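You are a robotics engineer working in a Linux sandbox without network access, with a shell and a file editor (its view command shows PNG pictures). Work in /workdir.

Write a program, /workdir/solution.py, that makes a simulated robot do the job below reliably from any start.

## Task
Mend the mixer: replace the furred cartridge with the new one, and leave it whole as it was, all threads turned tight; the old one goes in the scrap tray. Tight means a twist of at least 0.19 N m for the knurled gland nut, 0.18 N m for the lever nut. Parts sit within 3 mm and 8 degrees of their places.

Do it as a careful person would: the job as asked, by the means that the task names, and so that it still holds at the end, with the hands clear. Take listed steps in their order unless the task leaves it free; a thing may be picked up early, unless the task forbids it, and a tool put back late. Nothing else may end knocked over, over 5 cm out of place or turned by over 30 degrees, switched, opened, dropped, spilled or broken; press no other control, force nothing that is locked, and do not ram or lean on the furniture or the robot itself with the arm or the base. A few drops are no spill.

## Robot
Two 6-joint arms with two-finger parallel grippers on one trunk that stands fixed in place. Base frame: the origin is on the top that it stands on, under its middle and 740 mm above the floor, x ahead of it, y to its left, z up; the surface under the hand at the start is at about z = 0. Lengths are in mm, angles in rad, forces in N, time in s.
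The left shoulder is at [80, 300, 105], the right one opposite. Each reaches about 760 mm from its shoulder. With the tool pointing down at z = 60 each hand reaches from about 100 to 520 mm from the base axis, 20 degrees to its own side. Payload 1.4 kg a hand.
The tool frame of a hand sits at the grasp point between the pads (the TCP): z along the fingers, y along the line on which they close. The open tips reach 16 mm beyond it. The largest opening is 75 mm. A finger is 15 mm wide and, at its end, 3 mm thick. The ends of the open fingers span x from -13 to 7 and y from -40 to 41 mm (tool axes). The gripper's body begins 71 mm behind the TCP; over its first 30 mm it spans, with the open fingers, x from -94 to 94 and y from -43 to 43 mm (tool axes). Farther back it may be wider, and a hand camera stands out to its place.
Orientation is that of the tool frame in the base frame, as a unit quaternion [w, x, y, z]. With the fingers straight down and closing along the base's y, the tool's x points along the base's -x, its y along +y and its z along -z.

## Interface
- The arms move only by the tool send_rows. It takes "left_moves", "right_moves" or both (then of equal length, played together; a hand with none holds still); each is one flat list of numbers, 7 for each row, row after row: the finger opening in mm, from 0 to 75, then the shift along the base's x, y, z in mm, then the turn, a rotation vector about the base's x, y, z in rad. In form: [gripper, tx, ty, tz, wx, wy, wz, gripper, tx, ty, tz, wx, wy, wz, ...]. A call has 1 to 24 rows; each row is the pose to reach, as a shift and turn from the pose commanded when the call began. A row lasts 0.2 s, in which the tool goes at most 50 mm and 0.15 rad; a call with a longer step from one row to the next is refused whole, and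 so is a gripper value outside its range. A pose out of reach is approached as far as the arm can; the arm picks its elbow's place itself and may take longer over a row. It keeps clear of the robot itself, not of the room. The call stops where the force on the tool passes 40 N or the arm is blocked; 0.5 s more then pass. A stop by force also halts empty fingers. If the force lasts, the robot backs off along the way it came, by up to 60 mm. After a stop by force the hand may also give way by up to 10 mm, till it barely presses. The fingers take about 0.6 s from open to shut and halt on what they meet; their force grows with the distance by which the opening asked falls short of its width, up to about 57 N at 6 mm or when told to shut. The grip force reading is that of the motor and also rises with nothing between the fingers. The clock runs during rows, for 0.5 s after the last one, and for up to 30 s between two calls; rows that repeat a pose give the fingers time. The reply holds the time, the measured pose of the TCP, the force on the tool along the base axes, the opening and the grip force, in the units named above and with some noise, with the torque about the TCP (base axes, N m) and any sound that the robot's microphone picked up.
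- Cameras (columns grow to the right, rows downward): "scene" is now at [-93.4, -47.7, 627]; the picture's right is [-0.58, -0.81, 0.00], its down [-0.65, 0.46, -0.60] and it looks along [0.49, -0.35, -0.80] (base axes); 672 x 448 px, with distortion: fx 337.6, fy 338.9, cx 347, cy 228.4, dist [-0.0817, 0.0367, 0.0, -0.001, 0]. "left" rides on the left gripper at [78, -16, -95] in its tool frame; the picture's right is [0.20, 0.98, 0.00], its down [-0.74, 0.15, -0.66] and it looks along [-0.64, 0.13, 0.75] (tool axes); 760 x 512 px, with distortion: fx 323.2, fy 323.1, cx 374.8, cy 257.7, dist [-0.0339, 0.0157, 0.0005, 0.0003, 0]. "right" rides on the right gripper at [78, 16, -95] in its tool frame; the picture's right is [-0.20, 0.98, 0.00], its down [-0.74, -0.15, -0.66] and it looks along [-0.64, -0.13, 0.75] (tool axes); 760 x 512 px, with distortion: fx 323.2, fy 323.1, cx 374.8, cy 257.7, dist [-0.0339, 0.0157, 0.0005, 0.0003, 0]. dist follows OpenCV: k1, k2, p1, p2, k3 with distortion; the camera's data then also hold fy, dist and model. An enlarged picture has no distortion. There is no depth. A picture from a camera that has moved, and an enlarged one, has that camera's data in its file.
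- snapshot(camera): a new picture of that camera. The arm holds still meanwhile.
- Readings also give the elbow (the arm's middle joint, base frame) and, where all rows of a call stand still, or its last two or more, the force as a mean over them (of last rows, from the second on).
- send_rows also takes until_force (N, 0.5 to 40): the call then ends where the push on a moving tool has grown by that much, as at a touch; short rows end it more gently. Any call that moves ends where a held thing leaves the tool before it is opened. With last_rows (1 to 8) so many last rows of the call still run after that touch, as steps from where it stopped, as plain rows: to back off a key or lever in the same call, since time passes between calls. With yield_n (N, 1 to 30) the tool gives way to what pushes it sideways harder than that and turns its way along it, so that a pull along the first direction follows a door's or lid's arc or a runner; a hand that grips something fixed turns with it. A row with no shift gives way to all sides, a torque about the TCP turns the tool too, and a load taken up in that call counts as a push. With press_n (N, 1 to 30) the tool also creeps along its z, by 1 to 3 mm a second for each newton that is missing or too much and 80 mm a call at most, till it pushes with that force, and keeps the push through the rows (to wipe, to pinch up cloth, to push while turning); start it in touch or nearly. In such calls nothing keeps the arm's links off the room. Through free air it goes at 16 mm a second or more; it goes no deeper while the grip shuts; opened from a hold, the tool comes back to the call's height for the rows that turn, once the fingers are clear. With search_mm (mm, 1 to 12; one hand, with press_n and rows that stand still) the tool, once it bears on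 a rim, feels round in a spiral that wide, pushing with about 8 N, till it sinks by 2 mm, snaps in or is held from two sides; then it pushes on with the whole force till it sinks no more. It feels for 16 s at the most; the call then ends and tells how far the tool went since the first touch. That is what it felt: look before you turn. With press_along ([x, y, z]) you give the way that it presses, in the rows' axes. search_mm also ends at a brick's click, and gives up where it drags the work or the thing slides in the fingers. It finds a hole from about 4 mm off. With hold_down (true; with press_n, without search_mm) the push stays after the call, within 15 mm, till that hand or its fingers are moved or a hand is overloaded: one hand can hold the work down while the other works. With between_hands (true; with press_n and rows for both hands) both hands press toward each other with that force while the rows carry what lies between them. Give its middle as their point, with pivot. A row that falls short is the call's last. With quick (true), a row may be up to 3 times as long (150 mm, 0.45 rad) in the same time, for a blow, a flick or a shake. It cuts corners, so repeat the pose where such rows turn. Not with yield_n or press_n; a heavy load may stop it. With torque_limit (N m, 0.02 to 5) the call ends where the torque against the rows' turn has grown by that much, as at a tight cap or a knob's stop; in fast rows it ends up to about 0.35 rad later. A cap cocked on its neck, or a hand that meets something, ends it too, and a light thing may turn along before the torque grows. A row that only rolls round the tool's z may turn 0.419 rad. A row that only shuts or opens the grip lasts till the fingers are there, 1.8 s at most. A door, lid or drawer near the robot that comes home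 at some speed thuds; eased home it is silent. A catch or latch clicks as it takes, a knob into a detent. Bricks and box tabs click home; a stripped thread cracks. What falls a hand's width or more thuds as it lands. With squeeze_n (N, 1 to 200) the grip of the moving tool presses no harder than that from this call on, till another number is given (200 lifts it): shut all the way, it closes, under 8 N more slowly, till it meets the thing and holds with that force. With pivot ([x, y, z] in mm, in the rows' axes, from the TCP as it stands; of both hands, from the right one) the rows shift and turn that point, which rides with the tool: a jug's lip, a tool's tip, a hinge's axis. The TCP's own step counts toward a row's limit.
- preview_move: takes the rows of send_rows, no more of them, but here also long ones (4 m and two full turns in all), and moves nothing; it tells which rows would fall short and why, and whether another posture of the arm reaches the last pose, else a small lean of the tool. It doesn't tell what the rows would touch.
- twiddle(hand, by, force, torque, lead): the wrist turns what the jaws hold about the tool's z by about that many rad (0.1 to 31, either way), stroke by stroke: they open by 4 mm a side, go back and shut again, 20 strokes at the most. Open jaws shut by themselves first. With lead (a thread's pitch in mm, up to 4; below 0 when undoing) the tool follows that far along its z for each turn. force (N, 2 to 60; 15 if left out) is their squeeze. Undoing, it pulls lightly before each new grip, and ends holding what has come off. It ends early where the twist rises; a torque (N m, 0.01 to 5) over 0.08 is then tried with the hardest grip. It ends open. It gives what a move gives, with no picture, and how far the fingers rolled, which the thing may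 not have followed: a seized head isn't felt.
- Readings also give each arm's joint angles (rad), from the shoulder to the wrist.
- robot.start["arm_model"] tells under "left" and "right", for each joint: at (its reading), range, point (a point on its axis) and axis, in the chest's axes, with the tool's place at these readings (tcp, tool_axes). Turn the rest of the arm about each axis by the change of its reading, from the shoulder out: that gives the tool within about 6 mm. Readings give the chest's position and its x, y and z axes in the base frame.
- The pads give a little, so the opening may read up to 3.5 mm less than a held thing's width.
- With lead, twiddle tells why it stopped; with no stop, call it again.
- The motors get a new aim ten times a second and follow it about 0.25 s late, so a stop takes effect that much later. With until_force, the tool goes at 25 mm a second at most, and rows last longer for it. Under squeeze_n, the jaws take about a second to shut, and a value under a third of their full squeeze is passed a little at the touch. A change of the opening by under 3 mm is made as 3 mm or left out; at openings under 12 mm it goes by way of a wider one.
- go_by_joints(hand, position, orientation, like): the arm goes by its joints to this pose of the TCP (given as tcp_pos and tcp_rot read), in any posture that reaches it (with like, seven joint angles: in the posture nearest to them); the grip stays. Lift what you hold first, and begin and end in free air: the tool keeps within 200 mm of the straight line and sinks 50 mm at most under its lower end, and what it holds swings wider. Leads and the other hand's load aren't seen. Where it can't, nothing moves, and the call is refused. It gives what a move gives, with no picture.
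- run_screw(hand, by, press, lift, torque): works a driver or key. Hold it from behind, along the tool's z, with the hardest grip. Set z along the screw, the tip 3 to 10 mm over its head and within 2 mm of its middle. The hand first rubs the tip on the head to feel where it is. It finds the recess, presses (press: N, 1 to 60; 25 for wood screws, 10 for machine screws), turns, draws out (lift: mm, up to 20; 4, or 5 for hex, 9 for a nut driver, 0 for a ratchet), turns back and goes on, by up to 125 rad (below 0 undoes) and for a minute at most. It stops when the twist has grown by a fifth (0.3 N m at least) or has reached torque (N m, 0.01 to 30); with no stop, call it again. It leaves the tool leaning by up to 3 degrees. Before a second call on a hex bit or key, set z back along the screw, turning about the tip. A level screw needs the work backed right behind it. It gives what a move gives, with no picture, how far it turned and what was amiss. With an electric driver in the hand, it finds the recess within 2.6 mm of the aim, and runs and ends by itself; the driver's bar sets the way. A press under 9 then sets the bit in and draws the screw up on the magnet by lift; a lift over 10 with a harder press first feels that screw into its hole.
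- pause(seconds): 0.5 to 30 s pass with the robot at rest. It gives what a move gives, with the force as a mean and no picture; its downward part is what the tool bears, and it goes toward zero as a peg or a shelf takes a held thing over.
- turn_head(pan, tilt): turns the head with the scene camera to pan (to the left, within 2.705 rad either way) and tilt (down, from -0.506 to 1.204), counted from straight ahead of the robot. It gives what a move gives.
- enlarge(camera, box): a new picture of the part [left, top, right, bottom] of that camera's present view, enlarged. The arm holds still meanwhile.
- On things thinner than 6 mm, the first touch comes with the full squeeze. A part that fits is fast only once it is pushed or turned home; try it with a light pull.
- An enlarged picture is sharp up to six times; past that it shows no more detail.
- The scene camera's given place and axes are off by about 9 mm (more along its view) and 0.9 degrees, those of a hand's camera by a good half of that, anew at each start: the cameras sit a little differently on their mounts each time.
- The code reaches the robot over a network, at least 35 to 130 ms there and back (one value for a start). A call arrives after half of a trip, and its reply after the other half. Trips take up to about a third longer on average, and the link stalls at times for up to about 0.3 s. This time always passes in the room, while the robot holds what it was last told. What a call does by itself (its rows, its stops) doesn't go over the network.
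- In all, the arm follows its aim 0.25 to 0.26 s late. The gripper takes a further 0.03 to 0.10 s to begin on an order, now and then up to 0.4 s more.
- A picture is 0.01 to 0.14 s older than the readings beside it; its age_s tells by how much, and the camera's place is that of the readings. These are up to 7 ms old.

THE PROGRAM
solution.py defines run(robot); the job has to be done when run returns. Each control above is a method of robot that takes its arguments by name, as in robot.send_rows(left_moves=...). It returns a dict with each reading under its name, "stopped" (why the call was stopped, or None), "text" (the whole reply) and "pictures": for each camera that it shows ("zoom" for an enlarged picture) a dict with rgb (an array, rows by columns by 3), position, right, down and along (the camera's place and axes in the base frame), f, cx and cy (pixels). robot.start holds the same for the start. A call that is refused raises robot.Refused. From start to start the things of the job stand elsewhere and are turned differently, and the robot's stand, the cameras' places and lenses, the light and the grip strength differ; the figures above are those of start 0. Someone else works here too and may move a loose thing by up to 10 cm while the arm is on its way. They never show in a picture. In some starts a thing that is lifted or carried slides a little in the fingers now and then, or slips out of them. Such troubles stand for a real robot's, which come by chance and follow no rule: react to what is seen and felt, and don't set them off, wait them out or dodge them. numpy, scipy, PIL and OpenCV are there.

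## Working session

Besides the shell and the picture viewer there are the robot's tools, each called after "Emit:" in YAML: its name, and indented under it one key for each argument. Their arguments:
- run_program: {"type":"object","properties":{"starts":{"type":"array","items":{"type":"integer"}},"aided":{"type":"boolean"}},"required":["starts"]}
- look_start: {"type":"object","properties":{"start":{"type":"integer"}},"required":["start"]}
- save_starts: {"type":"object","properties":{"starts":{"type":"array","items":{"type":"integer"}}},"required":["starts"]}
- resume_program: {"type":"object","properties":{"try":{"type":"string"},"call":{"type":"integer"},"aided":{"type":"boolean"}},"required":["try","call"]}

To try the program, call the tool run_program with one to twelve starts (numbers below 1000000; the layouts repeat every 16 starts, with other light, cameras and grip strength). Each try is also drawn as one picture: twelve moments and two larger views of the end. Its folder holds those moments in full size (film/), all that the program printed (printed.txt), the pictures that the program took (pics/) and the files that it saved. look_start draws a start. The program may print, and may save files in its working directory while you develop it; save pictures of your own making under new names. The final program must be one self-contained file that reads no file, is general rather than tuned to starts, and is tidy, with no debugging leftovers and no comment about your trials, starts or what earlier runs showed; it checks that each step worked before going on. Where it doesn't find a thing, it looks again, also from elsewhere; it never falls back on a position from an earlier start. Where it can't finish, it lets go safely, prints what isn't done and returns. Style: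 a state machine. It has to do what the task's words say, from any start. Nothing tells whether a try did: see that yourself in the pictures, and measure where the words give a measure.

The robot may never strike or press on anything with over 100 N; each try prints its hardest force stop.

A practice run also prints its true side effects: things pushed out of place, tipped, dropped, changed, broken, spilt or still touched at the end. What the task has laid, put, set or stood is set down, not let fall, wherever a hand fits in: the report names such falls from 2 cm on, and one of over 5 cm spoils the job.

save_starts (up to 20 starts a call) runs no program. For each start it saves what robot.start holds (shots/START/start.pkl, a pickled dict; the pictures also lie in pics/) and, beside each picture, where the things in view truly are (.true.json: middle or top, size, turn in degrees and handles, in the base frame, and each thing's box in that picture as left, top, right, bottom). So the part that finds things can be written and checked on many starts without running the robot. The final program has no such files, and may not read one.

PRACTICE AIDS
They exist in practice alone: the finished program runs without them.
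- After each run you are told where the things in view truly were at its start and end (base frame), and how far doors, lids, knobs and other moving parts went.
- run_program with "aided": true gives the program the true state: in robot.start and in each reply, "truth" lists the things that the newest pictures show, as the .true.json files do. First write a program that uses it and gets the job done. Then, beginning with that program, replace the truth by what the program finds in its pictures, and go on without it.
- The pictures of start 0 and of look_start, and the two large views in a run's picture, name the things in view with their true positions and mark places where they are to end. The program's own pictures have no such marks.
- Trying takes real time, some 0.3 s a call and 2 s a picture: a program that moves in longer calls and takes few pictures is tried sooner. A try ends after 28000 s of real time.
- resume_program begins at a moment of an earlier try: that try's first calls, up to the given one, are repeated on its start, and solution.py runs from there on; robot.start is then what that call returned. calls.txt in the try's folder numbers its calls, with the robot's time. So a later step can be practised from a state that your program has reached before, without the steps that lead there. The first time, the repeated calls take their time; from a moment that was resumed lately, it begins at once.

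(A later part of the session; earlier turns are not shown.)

```bash
cd /workdir; ls; ls dev src runs
```

```text
dev
pics
runs
shots
solution.py
src
start0
dev:
L.py
S.py
am0.py
an1.py
an2.py
an3.py
an4.py
an5.py
an6.py
ba0.py
ba004.pkl
build.sh
cam.py
e1.py
e10.py
e11.py
e12.py
e13.py
e2.py
e3.py
e4.py
e5.py
e6.py
e7.py
e8.py
e9.py
edge.py
fing0.py
fing1.py
harness.py
kin.py
kin0.py
lib0.py
lib1.py
mont.py
ov.py
x0.py

runs:
002_start0
003_start0
004_start0
005_start0
006_start0
006_start1
007_start0
007_start3
008_start0
008_start3
009_start0
010_start0
011_start0
012_start0
013_start0
014_start0
015_start0
016_start0
017_start0
018_start0
019_start0
020_start0
021_start0
022_start0
023_start0
023_start1
023_start6
023_start7

src:
a_geom.py
b_vision.py
c_arm.py
```

```bash
cd /workdir; cat src/a_geom.py; cat src/b_vision.py
```

```text
import cv2
import numpy as np
from scipy.ndimage import gaussian_filter1d

# ---------------------------------------------------------------- geometry

UP = np.array([0.0, 0.0, 1.0])
DOWN = np.diag([-1.0, 1.0, -1.0])


def vec(*values):
    return np.array(values, float)


def unit(v):
    return v / np.maximum(np.linalg.norm(v, axis=-1, keepdims=True), 1e-12)


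def wrap(angle, period=2 * np.pi):
    return (angle + period / 2) % period - period / 2


def turn(v):
    """Rotation matrix of a rotation vector."""
    return cv2.Rodrigues(np.array(v, float))[0]


def turn_z(angle):
    return turn([0, 0, angle])


def turn_of(R):
    """Rotation vector of a rotation matrix."""
    s = vec(R[2, 1] - R[1, 2], R[0, 2] - R[2, 0], R[1, 0] - R[0, 1]) / 2
    c = (np.trace(R) - 1) / 2
    if c < -0.99:
        return cv2.Rodrigues(np.ascontiguousarray(R))[0].ravel()
    n = np.linalg.norm(s)
    return s * (np.arctan2(n, c) / n) if n > 1e-12 else s


def from_quaternion(q):
    q = unit(np.array(q, float))
    return turn(2 * np.arctan2(np.linalg.norm(q[1:]), q[0]) * unit(q[1:]))


def to_quaternion(R):
    v = turn_of(R)
    half = np.linalg.norm(v) / 2
    return [float(np.cos(half))] + (np.sin(half) * unit(v)).tolist()


class Pose:
    """A place and an orientation; a @ b chains poses, pose(points) maps points."""

    def __init__(self, p=(0, 0, 0), R=None):
        self.p = np.array(p, float)
        self.R = np.eye(3) if R is None else R

    def __matmul__(self, other):
        return Pose(self(other.p), self.R @ other.R)

    def __call__(self, points):
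        return np.asarray(points, float) @ self.R.T + self.p

    def inverse(self):
        return Pose(-self.R.T @ self.p, self.R.T)

    def moved(self, x):
        """Shifted by x[:3], and turned about its own origin by x[3:] if given."""
        return Pose(self.p + x[:3], turn(x[3:]) @ self.R if len(x) > 3 else self.R)

    def raised(self, dz):
        return self.moved(UP * dz)

    def minus(self, other):
        return np.r_[self.p - other.p, turn_of(self.R @ other.R.T)]

    @property
    def yaw(self):
        return np.arctan2(self.R[1, 0], self.R[0, 0])


def jacobian(function, x, step=1e-4):
    y = function(x)
    return y, np.stack([(function(x + step * e) - y) / step for e in np.eye(len(x))], -1)


# ---------------------------------------------------------------- kinematics

SIDE = {'left': 1.0, 'right': -1.0}
UPPER_ARM, FOREARM, FOREARM_BEND, WRIST_LINK = 264.0, np.hypot(60, 245), np.arctan2(60, 245), 74.0
WRIST_TO_TCP = vec(44.0, 0.0, 166.3)
JOINT_MIN = vec(-2.583, -1.536, 0.035, -1.536, 0.035, -2.059)
JOINT_MAX = vec(3.019, 2.059, 3.054, 1.536, 3.106, 2.059)


def arm_base(hand):
    return vec(60, 300 * SIDE[hand], 0)


def forward(hand, q):
    """The tool's pose at these six joint angles."""
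    s = SIDE[hand]
    slopes = vec(q[1], q[1] + q[2] - FOREARM_BEND, q[1] + q[2] + q[3])
    links = vec(UPPER_ARM, FOREARM, WRIST_LINK)
    plane = turn_z(-s * q[0])
    wrist = arm_base(hand) + plane @ vec(20 + links @ np.sin(slopes), 0, 105 + links @ np.cos(slopes))
    R = plane @ turn([0, slopes[2], 0]) @ turn([-s * (q[4] - np.pi / 2), 0, 0]) @ turn_z(-s * q[5])
    return Pose(wrist + R @ WRIST_TO_TCP, R)


def inverse(hand, pose):
    """The joint angles (elbow up) for this pose of the tool; None if it is too far."""
    s = SIDE[hand]
    wrist = pose(-WRIST_TO_TCP) - arm_base(hand)
    azimuth = np.arctan2(wrist[1], wrist[0])
    R = turn_z(-azimuth) @ pose.R
    slope = np.arctan2(R[0, 2], R[2, 2]) % (2 * np.pi)
    out = np.hypot(wrist[0], wrist[1]) - 20 - WRIST_LINK * np.sin(slope)
    up = wrist[2] - 105 - WRIST_LINK * np.cos(slope)
    c = (out ** 2 + up ** 2 - UPPER_ARM ** 2 - FOREARM ** 2) / (2 * UPPER_ARM * FOREARM)
    if abs(c) > 1:
        return None
    bend = np.arccos(c)
    shoulder = np.arctan2(out, up) - np.arctan2(FOREARM * np.sin(bend), UPPER_ARM + FOREARM * c)
    elbow = bend + FOREARM_BEND
    return vec(-s * azimuth, shoulder, elbow, slope - shoulder - elbow,
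               np.arccos(np.clip(-s * R[1, 2], -1, 1)), -s * np.arctan2(R[1, 0], R[1, 1]))


def joint_room(q):
    """How far the nearest joint is from its end; the stretched elbow counts as an end."""
    if q is None:
        return -1.0
    return min((q - JOINT_MIN).min(), (JOINT_MAX - q).min(), (q[2] - FOREARM_BEND - 0.35) / 2)


# ---------------------------------------------------------------- pictures

class View:
    """A picture with its lens and the pose of its camera (axes: right, down, along)."""

    def __init__(self, picture, pose=None):
        if pose is None:
            u, _, v = np.linalg.svd(np.array([picture[k] for k in ('right', 'down', 'along')], float).T)
            pose = Pose(picture['position'], u @ v)
        self.pose = pose
        self.focal = vec(picture['f'], picture.get('fy', picture['f']))
        self.centre = vec(picture['cx'], picture['cy'])
        self.lens = np.array(picture.get('dist', np.zeros(5)), float)
        self.image = picture['rgb'].astype(np.float32)
        self.size = vec(*self.image.shape[1::-1])

    def local_pixels(self, points):
        z = np.maximum(points[..., 2], 1.0)
        x, y = points[..., 0] / z, points[..., 1] / z
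        r2 = np.minimum(x * x + y * y, 4.0)
        k1, k2, p1, p2, k3 = self.lens
        gain = 1 + r2 * (k1 + r2 * (k2 + r2 * k3))
        bent = [x * gain + 2 * p1 * x * y + p2 * (r2 + 2 * x * x), y * gain + p1 * (r2 + 2 * y * y) + 2 * p2 * x * y]
        return np.stack(bent, -1) * self.focal + self.centre

    def pixels(self, points, pose=None):
        pose = pose or self.pose
        return self.local_pixels((np.asarray(points, float) - pose.p) @ pose.R)

    def rays(self, pixels):
        pixels = np.asarray(pixels, float)
        flat = (pixels - self.centre) / self.focal
        one = np.ones(flat.shape[:-1] + (1,))
        for _ in range(6):
            flat = flat - (self.local_pixels(100 * np.concatenate([flat, one], -1)) - pixels) / self.focal
        return unit(np.concatenate([flat, one], -1) @ self.pose.R.T)

    def on_level(self, pixels, z):
        rays = self.rays(pixels)
        return self.pose.p + rays * (z - self.pose.p[2]) / np.minimum(rays[..., 2:], -1e-3)

    def holds(self, pixels, margin=4):
        return ((pixels >= margin) & (pixels < self.size - 1 - margin)).all(-1)

    def colours(self, pixels):
        uv = np.asarray(pixels, np.float32)
        grid = uv.reshape(-1, uv.shape[-2], 2)
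        found = cv2.remap(self.image, grid[..., 0], grid[..., 1], cv2.INTER_LINEAR, borderMode=cv2.BORDER_REPLICATE)
        return found.reshape(uv.shape[:-1] + (3,))

    def pixels_per_mm(self, point):
        return self.focal[0] / max((point - self.pose.p) @ self.pose.R[:, 2], 20.0)

    def balance(self, gain):
        """Scale the colours so that the green mat has its usual tone; gain serves where too little mat shows."""
        some = self.image[::4, ::4].reshape(-1, 3)
        mat = some[(some[:, 1] > 1.1 * some[:, 0]) & (some[:, 1] > 1.02 * some[:, 2]) & (some[:, 1] > 60)]
        if len(mat) > 0.08 * len(some):
            gain = np.float32([113, 150, 123]) / np.median(mat[mat[:, 1] >= np.median(mat[:, 1])], 0) * 1.05
        self.image = self.image * gain
        return gain


def is_mat(c):
    return (c[..., 1] > 1.06 * c[..., 0]) & (c[..., 1] > 0.98 * c[..., 2]) & (c[..., 1] > 30)


def is_wood(c):
    r, g, b = c[..., 0], c[..., 1], c[..., 2]
    return (r > 1.04 * g) & (r < 1.55 * g) & (b < 0.86 * g) & (r > 40)


def is_grey(c):
    return (c[..., 2] > 0.78 * c[..., 1]) & (c[..., 0] < 1.2 * c[..., 1])


def is_red(c):
    r, g, b = c[..., 0], c[..., 1], c[..., 2]
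    return (r > 1.7 * g) & (r > 1.7 * b) & (r > 50) & (b > 0.6 * g)


def is_blue(c):
    return (c[..., 2] > 1.25 * c[..., 1]) & (c[..., 2] > 1.5 * c[..., 0]) & (c[..., 2] > 45)


def is_dark(c):
    return (c.max(-1) < 100) & (np.ptp(c, axis=-1) < 26)


class Edge:
    """A kind of edge: a score that falls across it by `least` or more, and a test of the colours on its two sides."""

    def __init__(self, score, least, sides):
        self.score, self.least, self.sides = score, least, sides

    def find(self, view, pixels, normals, reach):
        """The offset of the best such edge along each normal, and whether there is one."""
        half = int(2 * (reach + 3))
        t = np.arange(-half, half + 1) * 0.5
        colours = view.colours(pixels[:, None] + normals[:, None] * t[None, :, None])
        fall = -6 * gaussian_filter1d(self.score(colours), 2, axis=1, order=1, mode='nearest')
        smooth = gaussian_filter1d(colours, 1.5, axis=1, mode='nearest')
        peak = (fall >= np.roll(fall, 1, 1)) & (fall > np.roll(fall, -1, 1)) & (fall > self.least)
        peak &= self.sides(np.roll(smooth, 5, 1), np.roll(smooth, -5, 1)) & (np.abs(t) <= reach)
        merit = np.where(peak, np.minimum(fall, 4 * self.least) * (1 - 0.6 * np.abs(t) / reach), 0)
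        k, row = np.clip(merit.argmax(1), 1, len(t) - 2), np.arange(len(pixels))
        a, b, c = fall[row, k - 1], fall[row, k], fall[row, k + 1]
        offset = t[k] + 0.25 * (a - c) / np.minimum(a - 2 * b + c, -1e-6)
        return offset, (merit[row, k] > 0) & view.holds(pixels + normals * offset[:, None])


WOOD_EDGE = Edge(lambda c: c[..., 0] - 0.8 * c[..., 1], 10, lambda a, b: is_wood(a) & is_mat(b))
SCREW_EDGE = Edge(lambda c: c[..., 2] - 0.6 * c[..., 0], 10, lambda a, b: is_grey(a) & (b[..., 2] < 0.86 * b[..., 1]))
RED_EDGE = Edge(lambda c: c[..., 0] - 1.3 * c[..., 1], 20, lambda a, b: is_red(a) & ~is_red(b) & ~is_dark(b))
BLUE_EDGE = Edge(lambda c: c[..., 2] - 0.7 * c[..., 0], 20, lambda a, b: is_blue(a) & ~is_blue(b) & ~is_dark(b))
DARK_EDGE = Edge(lambda c: -c.max(-1), 25, lambda a, b: is_dark(a) & (b.max(-1) > a.max(-1) + 30))


def circle(radius, z, count=48, at=(0, 0)):
    a = np.arange(count) * 2 * np.pi / count
    return np.stack([at[0] + radius * np.cos(a), at[1] + radius * np.sin(a), np.full(count, float(z))], 1)


def drum(radius, z0, z1, count=48, at=(0, 0)):
    return np.vstack([circle(radius, z0, count, at), circle(radius, z1, count, at)])


def block(xs, ys, zs):
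    return np.array([[x, y, z] for x in xs for y in ys for z in zs], float)


def edge_normals(project, points, along):
    d = project(points + 0.05 * unit(along)) - project(points - 0.05 * unit(along))
    return unit(np.stack([d[:, 1], -d[:, 0]], 1))


class Solid:
    """A convex solid whose outline shows as a kind of edge; gap is the spacing of the probes in mm."""

    def __init__(self, corners, edge, gap=1.5):
        self.corners, self.edge, self.gap = corners, edge, gap

    def probes(self, project):
        hull = cv2.convexHull(project(self.corners).astype(np.float32), returnPoints=False).ravel()
        start, step = self.corners[hull], self.corners[np.roll(hull, -1)] - self.corners[hull]
        length = np.maximum(np.linalg.norm(step, axis=1), 1e-6)
        ends = np.cumsum(length)
        s = np.arange(self.gap / 2, ends[-1], self.gap)
        k = np.searchsorted(ends, s)
        points = start[k] + step[k] * (1 - (ends[k] - s) / length[k])[:, None]
        return points, edge_normals(project, points, step[k])


class Lines:
    """Points on fixed edges, with the directions in which these run."""

    def __init__(self, points, along, edge):
        self.points, self.along, self.edge = points, along, edge

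    def probes(self, project):
        return self.points, edge_normals(project, self.points, self.along)


class Fit:
    """Moves the parameters x of project(x, points) until the shapes lie on their edges in the view.

    spread is the covariance of x beforehand; reaches are the search widths in mm, coarse to fine.
    Afterwards `weight` is the information that the picture gave, and `share` the part of each outline found.
    """

    def __init__(self, view, project, shapes, spread, reaches, scale, start=None):
        prior = np.linalg.inv(spread)
        self.x = np.zeros(len(prior)) if start is None else start
        for reach in reaches:
            reach = max(reach * scale, 2.0)
            points, normals, seen, owner, counts = self.measure(view, project, shapes, reach)
            noise = max(reach / 5, 0.15 * scale, 0.4)
            for _ in range(5):
                miss, slope = jacobian(lambda x: ((project(x, points) - seen) * normals).sum(1), self.x)
                weights = 1 / (1 + (miss / noise) ** 2) ** 2 / (3 * noise) ** 2
                self.weight = slope.T @ (slope * weights[:, None])
                self.x = self.x - np.linalg.solve(self.weight + prior, slope.T @ (weights * miss) + prior @ self.x)
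        good = np.abs(miss) < 1.5 * noise
        self.count = np.bincount(owner[good], minlength=len(shapes))
        self.share = self.count / np.maximum(counts, 1)
        self.spread = np.linalg.inv(self.weight + prior)
        self.seen, self.miss = seen, miss / scale

    def measure(self, view, project, shapes, reach):
        found, counts = [], []
        for i, shape in enumerate(shapes):
            points, normals = shape.probes(lambda p: project(self.x, p))
            pixels = project(self.x, points)
            offset, ok = shape.edge.find(view, pixels, normals, reach)
            found.append((points[ok], normals[ok], (pixels + normals * offset[:, None])[ok], np.full(ok.sum(), i)))
            counts.append(len(points))
        return [np.concatenate(column) for column in zip(*found)] + [np.array(counts)]


# ---------------------------------------------------------------- the fingers and the mixer's board

def nominal_mount(hand):
    """The pose of a hand's camera in its tool frame, as built."""
    s = -SIDE[hand]
    along = unit(vec(-0.6431, -0.1332 * s, 0.7541))
    right = unit(np.cross(along, UP))
    return Pose([77.8, 16.1 * s, -95.1], np.array([right, np.cross(along, right), along]).T)


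FINGER_CORNERS = np.array([[5.1, 0.04, 15.4], [5.75, 2.71, 16.2], [5.9, 7.58, -11.7], [6.1, 23.55, -50.4],
                           [-5.2, 0.07, 15.6], [-37.1, 1.44, -19.55], [-17.9, 0.1, 1.6]])
FINGER_LINES = [(1, 2, 0.15, 0.9, 14, 1), (2, 3, 0.1, 0.75, 20, 1), (0, 1, 0.3, 0.7, 3, 1),
                (0, 4, 0.3, 0.8, 6, -1), (4, 6, 0.15, 0.9, 10, -1), (6, 5, 0.1, 1.0, 10, -1)]


def finger_outline(opening):
    shapes = []
    for side in (1, -1):
        corners = FINGER_CORNERS * [1, side, 1] + [0, side * opening / 2, 0]
        for i, j, first, last, count, sense in FINGER_LINES:
            t = np.linspace(first, last, count)[:, None]
            along = np.tile((corners[j] - corners[i]) * side * sense, (count, 1))
            shapes.append(Lines(corners[i] * (1 - t) + corners[j] * t, along, DARK_EDGE))
    return shapes


BOARD_CORNERS = block((-60.2, 60.2), (-95.2, 95.2), (0, 10))
BOARD_SHAPES = [Solid(BOARD_CORNERS, WOOD_EDGE, 3.0)]
BOARD_SHAPES += [Solid(circle(3.7, 11.5, 24, (x, y)), SCREW_EDGE, 1.0) for x in (-50, 50) for y in (-85, 85)]
BOARD_SHAPES += [Solid(drum(10.2, 62.3 * s, 78.2 * s, 32)[:, [0, 2, 1]] + 21 * UP, edge, 2.5)
                 for s, edge in ((1, RED_EDGE), (-1, BLUE_EDGE))]
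```

```bash
cd /workdir; cat src/c_arm.py; cat dev/harness.py; cat dev/build.sh
```

```text
# ---------------------------------------------------------------- the arms

class Trouble(Exception):
    """A step did not work."""


class Link:
    """The robot, with its newest readings."""

    def __init__(self, robot):
        self.robot = robot
        self.now = robot.start

    def call(self, name, **arguments):
        try:
            reply = getattr(self.robot, name)(**arguments)
        except self.robot.Refused as refusal:
            raise Trouble(f'{name} was refused: {refusal}')
        if 'right_tcp_pos' in reply:
            self.now = reply
        return reply


class Eye:
    """One camera: takes colour-balanced pictures, whole or enlarged."""

    def __init__(self, link, name):
        self.link, self.name = link, name
        self.whole = View(link.robot.start['pictures'][name])
        self.gain = self.whole.balance(np.ones(3, np.float32))

    def take(self, pose=None, points=None, margin=8.0, most=5.0):
        """A picture from the camera at this pose, enlarged up to `most` times around the points if given."""
        picture = None
        if points is not None:
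            pixels = np.clip(self.whole.pixels(points, pose), 0, self.whole.size)
            size = self.whole.size * max(((np.ptp(pixels, axis=0) + 2 * margin) / self.whole.size).max(), 1 / most)
            if size[0] < 0.85 * self.whole.size[0]:
                corner = np.clip((pixels.min(0) + pixels.max(0) - size) / 2, 0, self.whole.size - size)
                box = np.r_[corner, corner + size].round().tolist()
                picture = self.link.call('enlarge', camera=self.name, box=box)['pictures']['zoom']
        picture = picture or self.link.call('snapshot', camera=self.name)['pictures'][self.name]
        view = View(picture, pose)
        self.gain = view.balance(self.gain)
        return view


class Arm:
    """One arm. It learns from its camera where the hand truly is, and leads its joints through their friction.

    `error` holds the six joints' offsets, the shift of the arm's foot, the camera's shift and turn on its
    mount, and the six joints' present play; `spread` is its covariance.
    """

    PLAY = vec(3.0, 1.5, 1.5, 2.5, 2.5, 2.5) * 1e-3
    FRICTION = vec(6, 14, 16, 10, 13, 11) * 1e-3
    TOLERANCE = vec(1.0, 1.2, 1.4, 1.8, 2.0, 4.0) * 1e-3

    def __init__(self, link, hand):
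        self.link, self.hand = link, hand
        self.eye = Eye(link, hand)
        self.error = np.zeros(21)
        self.spread = np.diag(np.r_[[0.03] * 6, 12, 12, 1.5, [6] * 3, [0.006] * 3, self.PLAY] ** 2)
        self.breakaway = np.array([self.FRICTION, self.FRICTION]) * 1.2
        self.aim = self.joints()
        self.sense = np.zeros(6)
        self.opening = 75.0
        self.seen_at = self.joints()

    def reading(self, name):
        return np.array(self.link.now[f'{self.hand}_{name}'], float)

    def joints(self):
        told = self.reading('joint angles')[[0, 1, 3, 4, 5, 6]]
        solved = inverse(self.hand, Pose(self.reading('tcp_pos'), from_quaternion(self.reading('tcp_rot'))))
        return told if solved is None or np.abs(solved - told).max() > 0.01 else (told + solved) / 2

    def pose(self, q=None, error=None):
        """Where the tool truly is."""
        e = self.error if error is None else error
        return forward(self.hand, (self.joints() if q is None else q) + e[:6] + e[15:]).moved(e[6:9])

    def mount(self, error=None):
        return nominal_mount(self.hand).moved((self.error if error is None else error)[9:15])

    def camera(self, q=None, error=None):
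        return self.pose(q, error) @ self.mount(error)

    def solve(self, pose):
        q = inverse(self.hand, pose.moved(-self.error[6:9]))
        return None if q is None else q - self.error[:6] - self.error[15:]

    def look(self, points=None, **how):
        return self.eye.take(self.camera(), points, **how)

    def learn(self, measure, target, weight, floor):
        """Kalman update from a measured pose; measure(error) predicts it, and weight is its information."""
        noise = np.linalg.inv(weight + np.diag([1e-4] * 3 + [1.0] * 3)) + np.diag(np.repeat(floor, 3) ** 2)
        error = self.error
        for _ in range(3):
            miss, slope = jacobian(lambda e: measure(e).minus(target), error)
            gain = self.spread @ slope.T @ np.linalg.inv(slope @ self.spread @ slope.T + noise)
            error = self.error - gain @ (miss - slope @ (error - self.error))
        keep = np.eye(21) - gain @ slope
        self.error, self.spread = error, keep @ self.spread @ keep.T + gain @ noise @ gain.T

    def see_fingers(self):
        """Finds how the camera sits on its mount from the outline of the open fingers."""
        shapes = finger_outline(float(self.reading('gripper_width')))
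        view, mount = self.look(), self.mount()
        fit = Fit(view, lambda x, p: view.pixels(p, mount.moved(x)), shapes, self.spread[9:15, 9:15],
                  (12, 8, 4, 2, 1, 0.6), 2.6)
        if fit.share.mean() < 0.6:
            return False
        self.learn(self.mount, mount.moved(fit.x), 4 * fit.weight, (0.15, 0.001))
        return True

    def loosen_play(self):
        """A joint that has moved may have taken up its play anew."""
        q = self.joints()
        fresh = np.clip(np.abs(q - self.seen_at) / 0.01, 0.3, 1)
        keep = np.r_[np.ones(15), np.sqrt(1 - fresh ** 2)]
        self.error = self.error * keep
        self.spread = self.spread * np.outer(keep, keep) + np.diag(np.r_[np.zeros(15), fresh * self.PLAY] ** 2)
        self.seen_at = q

    def see_board(self, board, view=None):
        """Corrects the hand's place from a picture of the mixer's board; returns that picture, or None."""
        q = self.joints()
        self.loosen_play()
        camera = self.camera()
        slope = jacobian(lambda e: self.camera(q, e).minus(camera), self.error)[1]
        spread = slope @ self.spread @ slope.T + np.diag([0.3] * 3 + [0.001] * 3) ** 2
        far = np.linalg.norm(board.p - camera.p)
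        doubt = np.sqrt(np.trace(spread[:3, :3]) + np.trace(spread[3:, 3:]) * far ** 2)
        view = view or self.look(board(BOARD_CORNERS), margin=8 + 1.5 * doubt)
        scale, x = view.pixels_per_mm(board.p), None

        def project(x, points):
            return view.pixels(board(points), camera.moved(x))

        if doubt > 4:
            x = Fit(view, project, BOARD_SHAPES[:1] + BOARD_SHAPES[5:], spread, (30, 20, 12, 6), scale).x
        fit = Fit(view, project, BOARD_SHAPES, spread, (4, 2.5, 1.5, 1), scale, x)
        self.fit = fit
        if fit.count.sum() < 40:
            return None
        alone = np.linalg.solve(fit.weight + 1e-3 * np.linalg.inv(spread), np.linalg.solve(fit.spread, fit.x))
        self.learn(lambda e: self.camera(q, e), camera.moved(alone), fit.weight, (0.05, 0.0003))
        view.pose = self.camera()
        return view

    def send(self, aims, opening=None, **options):
        """Sends joint aims as rows."""
        self.opening = self.opening if opening is None else float(opening)
        start = forward(self.hand, self.aim)
        rows = np.concatenate([np.r_[self.opening, forward(self.hand, q).minus(start)] for q in aims])
        reply = self.link.call('send_rows', **{f'{self.hand}_moves': rows.tolist()}, **options)
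        self.aim = aims[-1]
        return reply

    def steps(self, start, end, stride):
        """Joint aims from start to end, short enough for a row each."""
        gap = forward(self.hand, end).minus(forward(self.hand, start))
        count = max(np.linalg.norm(gap[:3]) / stride, np.linalg.norm(gap[3:]) / 0.11, np.abs(end - start).max() / 0.11)
        count = int(count) + 1
        return [start + (end - start) * (i + 1) / count for i in range(count)]

    def follow(self, path, stride=30.0, rest=1, **options):
        """Leads the joints along a path, each aimed ahead by its friction. Returns why it was stopped, if it was."""
        before, last, aims = self.joints(), self.joints(), [self.aim]
        for q in path:
            moving = np.abs(q - last) > 2e-4
            self.sense = np.where(moving, np.sign(q - last), self.sense)
            aims += self.steps(aims[-1], np.clip(q + self.bias() + self.sense * self.FRICTION, JOINT_MIN + 0.01, JOINT_MAX - 0.01), stride)
            last = q
        aims = aims[1:] + aims[-1:] * rest
        for i in range(0, len(aims), 24):
            reply = self.send(aims[i:i + 24], **options)
            if reply['stopped']:
                return reply['stopped']
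        return None

    def settle(self, target, within=0.5, lean=0.008, point=(0, 0, 0), rounds=8):
        """Pulses the joints toward their targets until a point of the tool is within so many mm of its place."""
        goal = forward(self.hand, target)
        for left in range(rounds, -1, -1):
            before = self.joints()
            here = forward(self.hand, before)
            there = np.linalg.norm(here(point) - goal(point)) < within and np.linalg.norm(here.minus(goal)[3:]) < lean
            if there or not left:
                break
            miss = target - before
            off = np.abs(miss) > self.TOLERANCE * min(within / 0.5, 2)
            off[np.argmax(np.abs(miss) / self.TOLERANCE)] = True
            side, joint = (miss > 0).astype(int), np.arange(6)
            push = np.where(off, np.sign(miss) * self.breakaway[side, joint] + miss * 1.1, self.bias())
            pulse = np.clip(before + push, JOINT_MIN + 0.005, JOINT_MAX - 0.005)
            self.send(self.steps(self.aim, pulse, 45) + [pulse] + self.steps(pulse, target + self.bias(), 45))
            short = (target - self.joints()) * np.sign(miss)
            self.breakaway[side, joint] += np.where(off, np.clip(0.6 * short, -0.004, 0.004), 0)
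            self.breakaway = np.clip(self.breakaway, -0.5 * self.FRICTION, 3 * self.FRICTION)
        if self.sense.any():
            if left == rounds:
                self.send(self.steps(self.aim, before + self.bias(), 45))
            self.sense = np.zeros(6)
        return there

    def bias(self):
        """The middle of each joint's dead band."""
        return (self.breakaway[1] - self.breakaway[0]) / 2

    def resume_aim(self):
        """Makes the commanded pose known again after the robot has led the arm itself."""
        q = self.joints()
        pose = forward(self.hand, q)
        self.link.call('go_by_joints', hand=self.hand, position=pose.p.tolist(), orientation=to_quaternion(pose.R))
        self.aim, self.sense = q, np.zeros(6)

    def grip(self, opening, **options):
        self.send([self.aim], opening, **options)
        return float(self.reading('gripper_width'))


import pickle, base64, time
np.set_printoptions(precision=2, suppress=True, linewidth=200)
STRICT=[True]
class Rec:
    def __init__(s, robot): s.r=robot; s.Refused=robot.Refused; s.start=robot.start; s.n=0; s.log=[]; s.keep('start',{},robot.start); s.truth=robot.start.get('truth')
    def keep(s,name,kw,r):
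        d={k:v for k,v in r.items() if k!='pictures'}
        d['pictures']={k:{a:b for a,b in v.items() if a!='rgb'} for k,v in r.get('pictures',{}).items()}
        s.log.append((s.n,name,kw,d))
    def __getattr__(s,name):
        if name.startswith('__'): raise AttributeError(name)
        def f(**kw):
            s.n+=1
            r=getattr(s.r,name)(**kw); s.keep(name,kw,r)
            if r.get('truth'): s.truth=r['truth']
            if name=='send_rows':
                x=[l for l in r['text'].split('\n') if not l.startswith(('clock','left_','right_','chest','head')) and 'joints allow' not in l]
                x=[l for l in x if 'stops so far' not in l]
                if x or r['stopped']: print('   [%d]'%s.n,r['stopped'] or x)
                if r['stopped'] and STRICT[0]: s.save(); raise SystemError('stopped')
            elif name not in('snapshot','enlarge'):
                print('   [%d]'%s.n,name,r['stopped'],[l for l in r['text'].split('\n') if not l.startswith(('clock','left_','right_','chest','head'))])
            return r
        return f
    def save(s): pickle.dump(s.log,open('log.pkl','wb'))
def save_view(name,view):
    cv2.imwrite(name+'.png',np.clip(view.image,0,255).astype(np.uint8)[...,::-1])
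    pickle.dump((view.pose.p,view.pose.R,view.focal,view.centre,view.lens),open(name+'.cam','wb'))
def load_view(name):
    name=name[:-4] if name.endswith('.png') else name
    p,R,f,c,k=pickle.load(open(name+'.cam','rb'))
    return View(dict(f=f[0],fy=f[1],cx=c[0],cy=c[1],dist=k,rgb=cv2.imread(name+'.png')[...,::-1]),Pose(p,R))
def deg(x): return np.degrees(x)
def show(a,tag=''):
    P=a.pose(); print(a.link.robot.n,tag,'p',P.p,'lean',deg(P.R[:2,2]),'yaw %.1f'%deg(wrap(P.yaw-np.pi)),'F',a.reading('force'),'T',a.reading('wrist_torque'),'w',a.reading('gripper_width'),a.reading('gripper_force'))
def dump_state(link,name,**objs):
    st={}
    for k,o in objs.items():
        st[k]=({a:b for a,b in o.__dict__.items() if a not in('link','eye','fit')} if isinstance(o,Arm) else (o.p,o.R) if isinstance(o,Pose) else o)
    pickle.dump(st,open(name+'.state','wb')); print('STATE',name,'call',link.robot.n)
#!/bin/sh
# usage: [STATE=file BASE=n] build.sh files...
cd /workdir; cat src/[a-y]_*.py dev/harness.py > dev/S.py; cat dev/S.py "$@" > solution.py
if [ -n "$STATE" ]; then echo "STATE='$(base64 -w0 $STATE)'" >> solution.py; else echo "STATE=None" >> solution.py; fi
echo "BASE=${BASE:-0}" >> solution.py
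```

```bash
cd /workdir; cat dev/x0.py; cat dev/ov.py; cat dev/mont.py
```

```text
class X:
    def __init__(s,robot,state=None,whole=None):
        s.robot=Rec(robot)
        if state:
            s.robot.start=dict(robot.start); s.robot.start['pictures']={k:robot.snapshot(camera=k)['pictures'][k] for k in('scene','left','right')}
            if 'right_tcp_pos' not in robot.start: s.robot.start.update({k:v for k,v in robot.pause(seconds=0.5).items() if k!='pictures'})
        s.link=Link(s.robot); s.k=0
        if state:
            st=pickle.loads(base64.b64decode(state)); s.board=Pose(*st['board']); s.a=Arm(s.link,st['a']['hand']); s.a.__dict__.update(st['a'])
        else:
            t=[x for x in s.robot.truth if x['name']=='chrome sleeve'][0]
            s.board=Pose(t['centre'][:2]+[0],turn_z(np.radians(t['yaw']+90)))
            s.a=Arm(s.link,'left' if s.board.p[1]>50 else 'right')
        d=s.board.p-arm_base(s.a.hand); s.az=np.arctan2(d[1],d[0]); s.scene=Eye(s.link,'scene')
    def P(s,back,side,z,roll=0,pitch=0,lean=0):
        R=turn_z(s.az+roll); return Pose(s.board.p+R@vec(-back,side,z),R@turn([lean,pitch,0])@DOWN)
    def T(s,x,y,z,yaw,pitch=0): return Pose([x,y,z],turn_z(yaw)@turn([0,pitch,0])@DOWN)
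    def line(s,T,stride=20,fine=True,**kw):
        a=s.a; A=a.pose(); d=T.minus(A); n=int(max(np.linalg.norm(d[:3])/stride,np.linalg.norm(d[3:])/.1))+1
        qs=[a.solve(A.moved(d*(i+1)/n)) for i in range(n)]
        room=min(joint_room(q) for q in qs)
        if room<0.01: raise Trouble('ROOM %f'%room)
        r=a.follow(qs,**kw)
        if fine and not r: k=s.robot.n; ok=a.settle(qs[-1]); print('   settle',ok,s.robot.n-k,a.pose().minus(T)*[1,1,1,57,57,57])
        return r
    def servo(s,T,n=2):
        a=s.a
        for i in range(n):
            b=a.pose(); a.see_board(s.board); e=a.pose().minus(T); print('   servo',e*[1,1,1,57,57,57],a.fit.count)
            if np.linalg.norm(e[:3])<0.6: break
            a.settle(a.solve(T))
    def calib(s):
        a=s.a; a.follow([a.solve(Pose(a.pose().p+[-20,0,45],turn([0,-.3,0])@DOWN))]); a.see_fingers()
        for T in(s.P(30,0,185,0,-.3),s.P(20,0,180,-.9,-.3),s.P(20,0,180,.9,-.3),s.P(0,0,165,0,-.15)):
            a.follow([a.solve(T)],rest=2); a.see_board(s.board)
    def pic(s,name,pts=None,most=5):
        v=s.a.look(pts,most=most); save_view(name,v); return v
    def spic(s,name,pts):
        v=s.scene.take(None,pts,most=7); save_view(name,v); return v
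    def stack(s,z0,z1,r=32): return s.board(drum(r,z0,z1,12))
    def truth(s):
        for t in s.robot.truth:
            if t['name'] not in('leaflet','scrap tray','body wash bottle'): print('  T',t['name'],t['centre'],t['size'],t['yaw'],t['tilt'],t['foot_top_z'])
    def state(s,name): dump_state(s.link,name,a=s.a,board=s.board); s.robot.save(); print('   resume at',s.robot.n+BASE+3*(BASE>0))
    def arc(s,angle,dz=0,**kw):
        a=s.a; A=a.pose(); n=int(abs(angle)/.1)+1; y=wrap(A.yaw-np.pi)
        qs=[a.solve(s.T(*s.board.p[:2],A.p[2]+dz*(i+1)/n,y+angle*(i+1)/n)) for i in range(n)]
        return a.follow(qs,**kw)
    def twist(s,step,n,tag=''):
        a=s.a; o=[]
        for i in range(n):
            aim=forward(a.hand,a.aim); q=inverse(a.hand,Pose(aim.p,turn(-aim.R[:,2]*step)@aim.R))
            a.send([q]*4); o.append((round(deg(wrap(a.pose().yaw-np.pi)),1),round((a.aim-a.joints())[5]*1000),float(a.reading('wrist_torque')[2])))
        print(tag,' '.join('%s/%s/%s'%t for t in o))
    def yaw_of(s,name): 
        s.link.call('snapshot',camera=s.a.hand); return [(t['centre'],t['yaw'],t['tilt']) for t in s.robot.truth if t['name']==name]
    def th(s,name,fresh=True):
        if fresh: s.link.call('snapshot',camera=s.a.hand)
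        for t in s.robot.truth:
            if t['name']==name: return t
    def go(s,T,fine=True,**kw):
        a=s.a; q=a.solve(T)
        if joint_room(q)<0.01: raise Trouble('ROOM %f'%joint_room(q))
        r=a.follow([q],**kw)
        if fine and not r: a.settle(q)
        return r
    def down(s,z,step=1.5,limit=2.5):
        a=s.a; A=a.pose(); n=int(abs(A.p[2]-z)/step)+1
        qs=[a.solve(A.raised((z-A.p[2])*(i+1)/n)) for i in range(n)]
        return a.follow(qs,rest=2)
    def G(s,x,y,z,yaw,pitch=0,tip=13):
        R=turn_z(yaw)@turn([0,pitch,0])@DOWN; return Pose(vec(x,y,z)-R[:,2]*tip,R)
    def pull(s,rise,name=None,step=3,most=36):
        a=s.a; P0=a.pose(); f=0
        while True:
            z=a.pose().p[2]; f+=step; q=a.solve(P0.raised(z-P0.p[2]+1.5)); q=q+load(a,q,[0,0,f])+a.bias()
            a.send(a.steps(a.aim,q,20)+[q]); show(a,'f%d'%f)
            if a.pose().p[2]>z+2.5 or f>most: break
        while True:
            z=a.pose().p[2]
            if z>P0.p[2]+rise: break
            f=max(-a.reading('force')[2]-1,0); q=a.solve(P0.raised(z-P0.p[2]+8)); q=q+load(a,q,[0,0,f])+a.bias()
            a.send(a.steps(a.aim,q,20)+[q]); show(a,'f%.1f'%f)
            if a.pose().p[2]<z+1: f+=3; s.k+=1
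            if s.k>6: raise Trouble('stuck')
        if name: print(s.th(name))
def jac(hand,q):
    P=forward(hand,q); J=jacobian(lambda x: forward(hand,x).minus(P),q,1e-6)[1]; J[:3]/=1000; return J
def tau(a): return jac(a.hand,a.joints()).T@np.r_[a.reading('force'),a.reading('wrist_torque')]
KP=vec(80,80,80,5,5,5)
def load(a,q,F,M=(0,0,0)): return jac(a.hand,q).T@np.r_[F,M]/KP
import sys; sys.path.insert(0,'dev')
from S import *
def overlay(name,pose,loops,crop=None,k=2):
    v=load_view(name); im=cv2.resize(v.image.astype(np.uint8),None,fx=k,fy=k,interpolation=cv2.INTER_CUBIC)
    for L in loops:
        p=(v.pixels(pose(np.array(L,float)))+.5)*k-.5
        cv2.polylines(im,[np.int32(p*16)],True,(255,0,255),1,cv2.LINE_AA,4)
    if crop:
        c=(v.pixels(pose(crop[0]))*k).astype(int); h=crop[1]; im=cv2.copyMakeBorder(im,h,h,h,h,0)[c[1]:c[1]+2*h,c[0]:c[0]+2*h]
    return im
def out(ims,cols=3):
    while len(ims)%cols: ims.append(np.zeros_like(ims[0]))
    cv2.imwrite('/tmp/m.png',np.vstack([np.hstack(ims[i:i+cols]) for i in range(0,len(ims),cols)])[...,::-1])
def sq(a,b,z,at=(0,0)): return [[at[0]+x*a,at[1]+y*b,z] for x,y in((1,1),(1,-1),(-1,-1),(-1,1))]
B=Pose([250,-80,0])
import cv2,numpy as np,sys,glob
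def mont(files,out,cols=3,w=500,label=True):
    ims=[]
    for f in files:
        im=cv2.imread(f) if isinstance(f,str) else f
        im=cv2.resize(im,(w,int(w*512/760)),interpolation=cv2.INTER_AREA)
        if label and isinstance(f,str): cv2.putText(im,f.split('/')[-1][:-4],(4,16),0,0.55,(0,255,255),1,cv2.LINE_AA)
        ims.append(im)
    while len(ims)%cols: ims.append(ims[0]*0)
    cv2.imwrite(out,np.vstack([np.hstack(ims[i:i+cols]) for i in range(0,len(ims),cols)]))
if __name__=='__main__':
    mont(sys.argv[4:],sys.argv[1],int(sys.argv[2]),int(sys.argv[3]))
```

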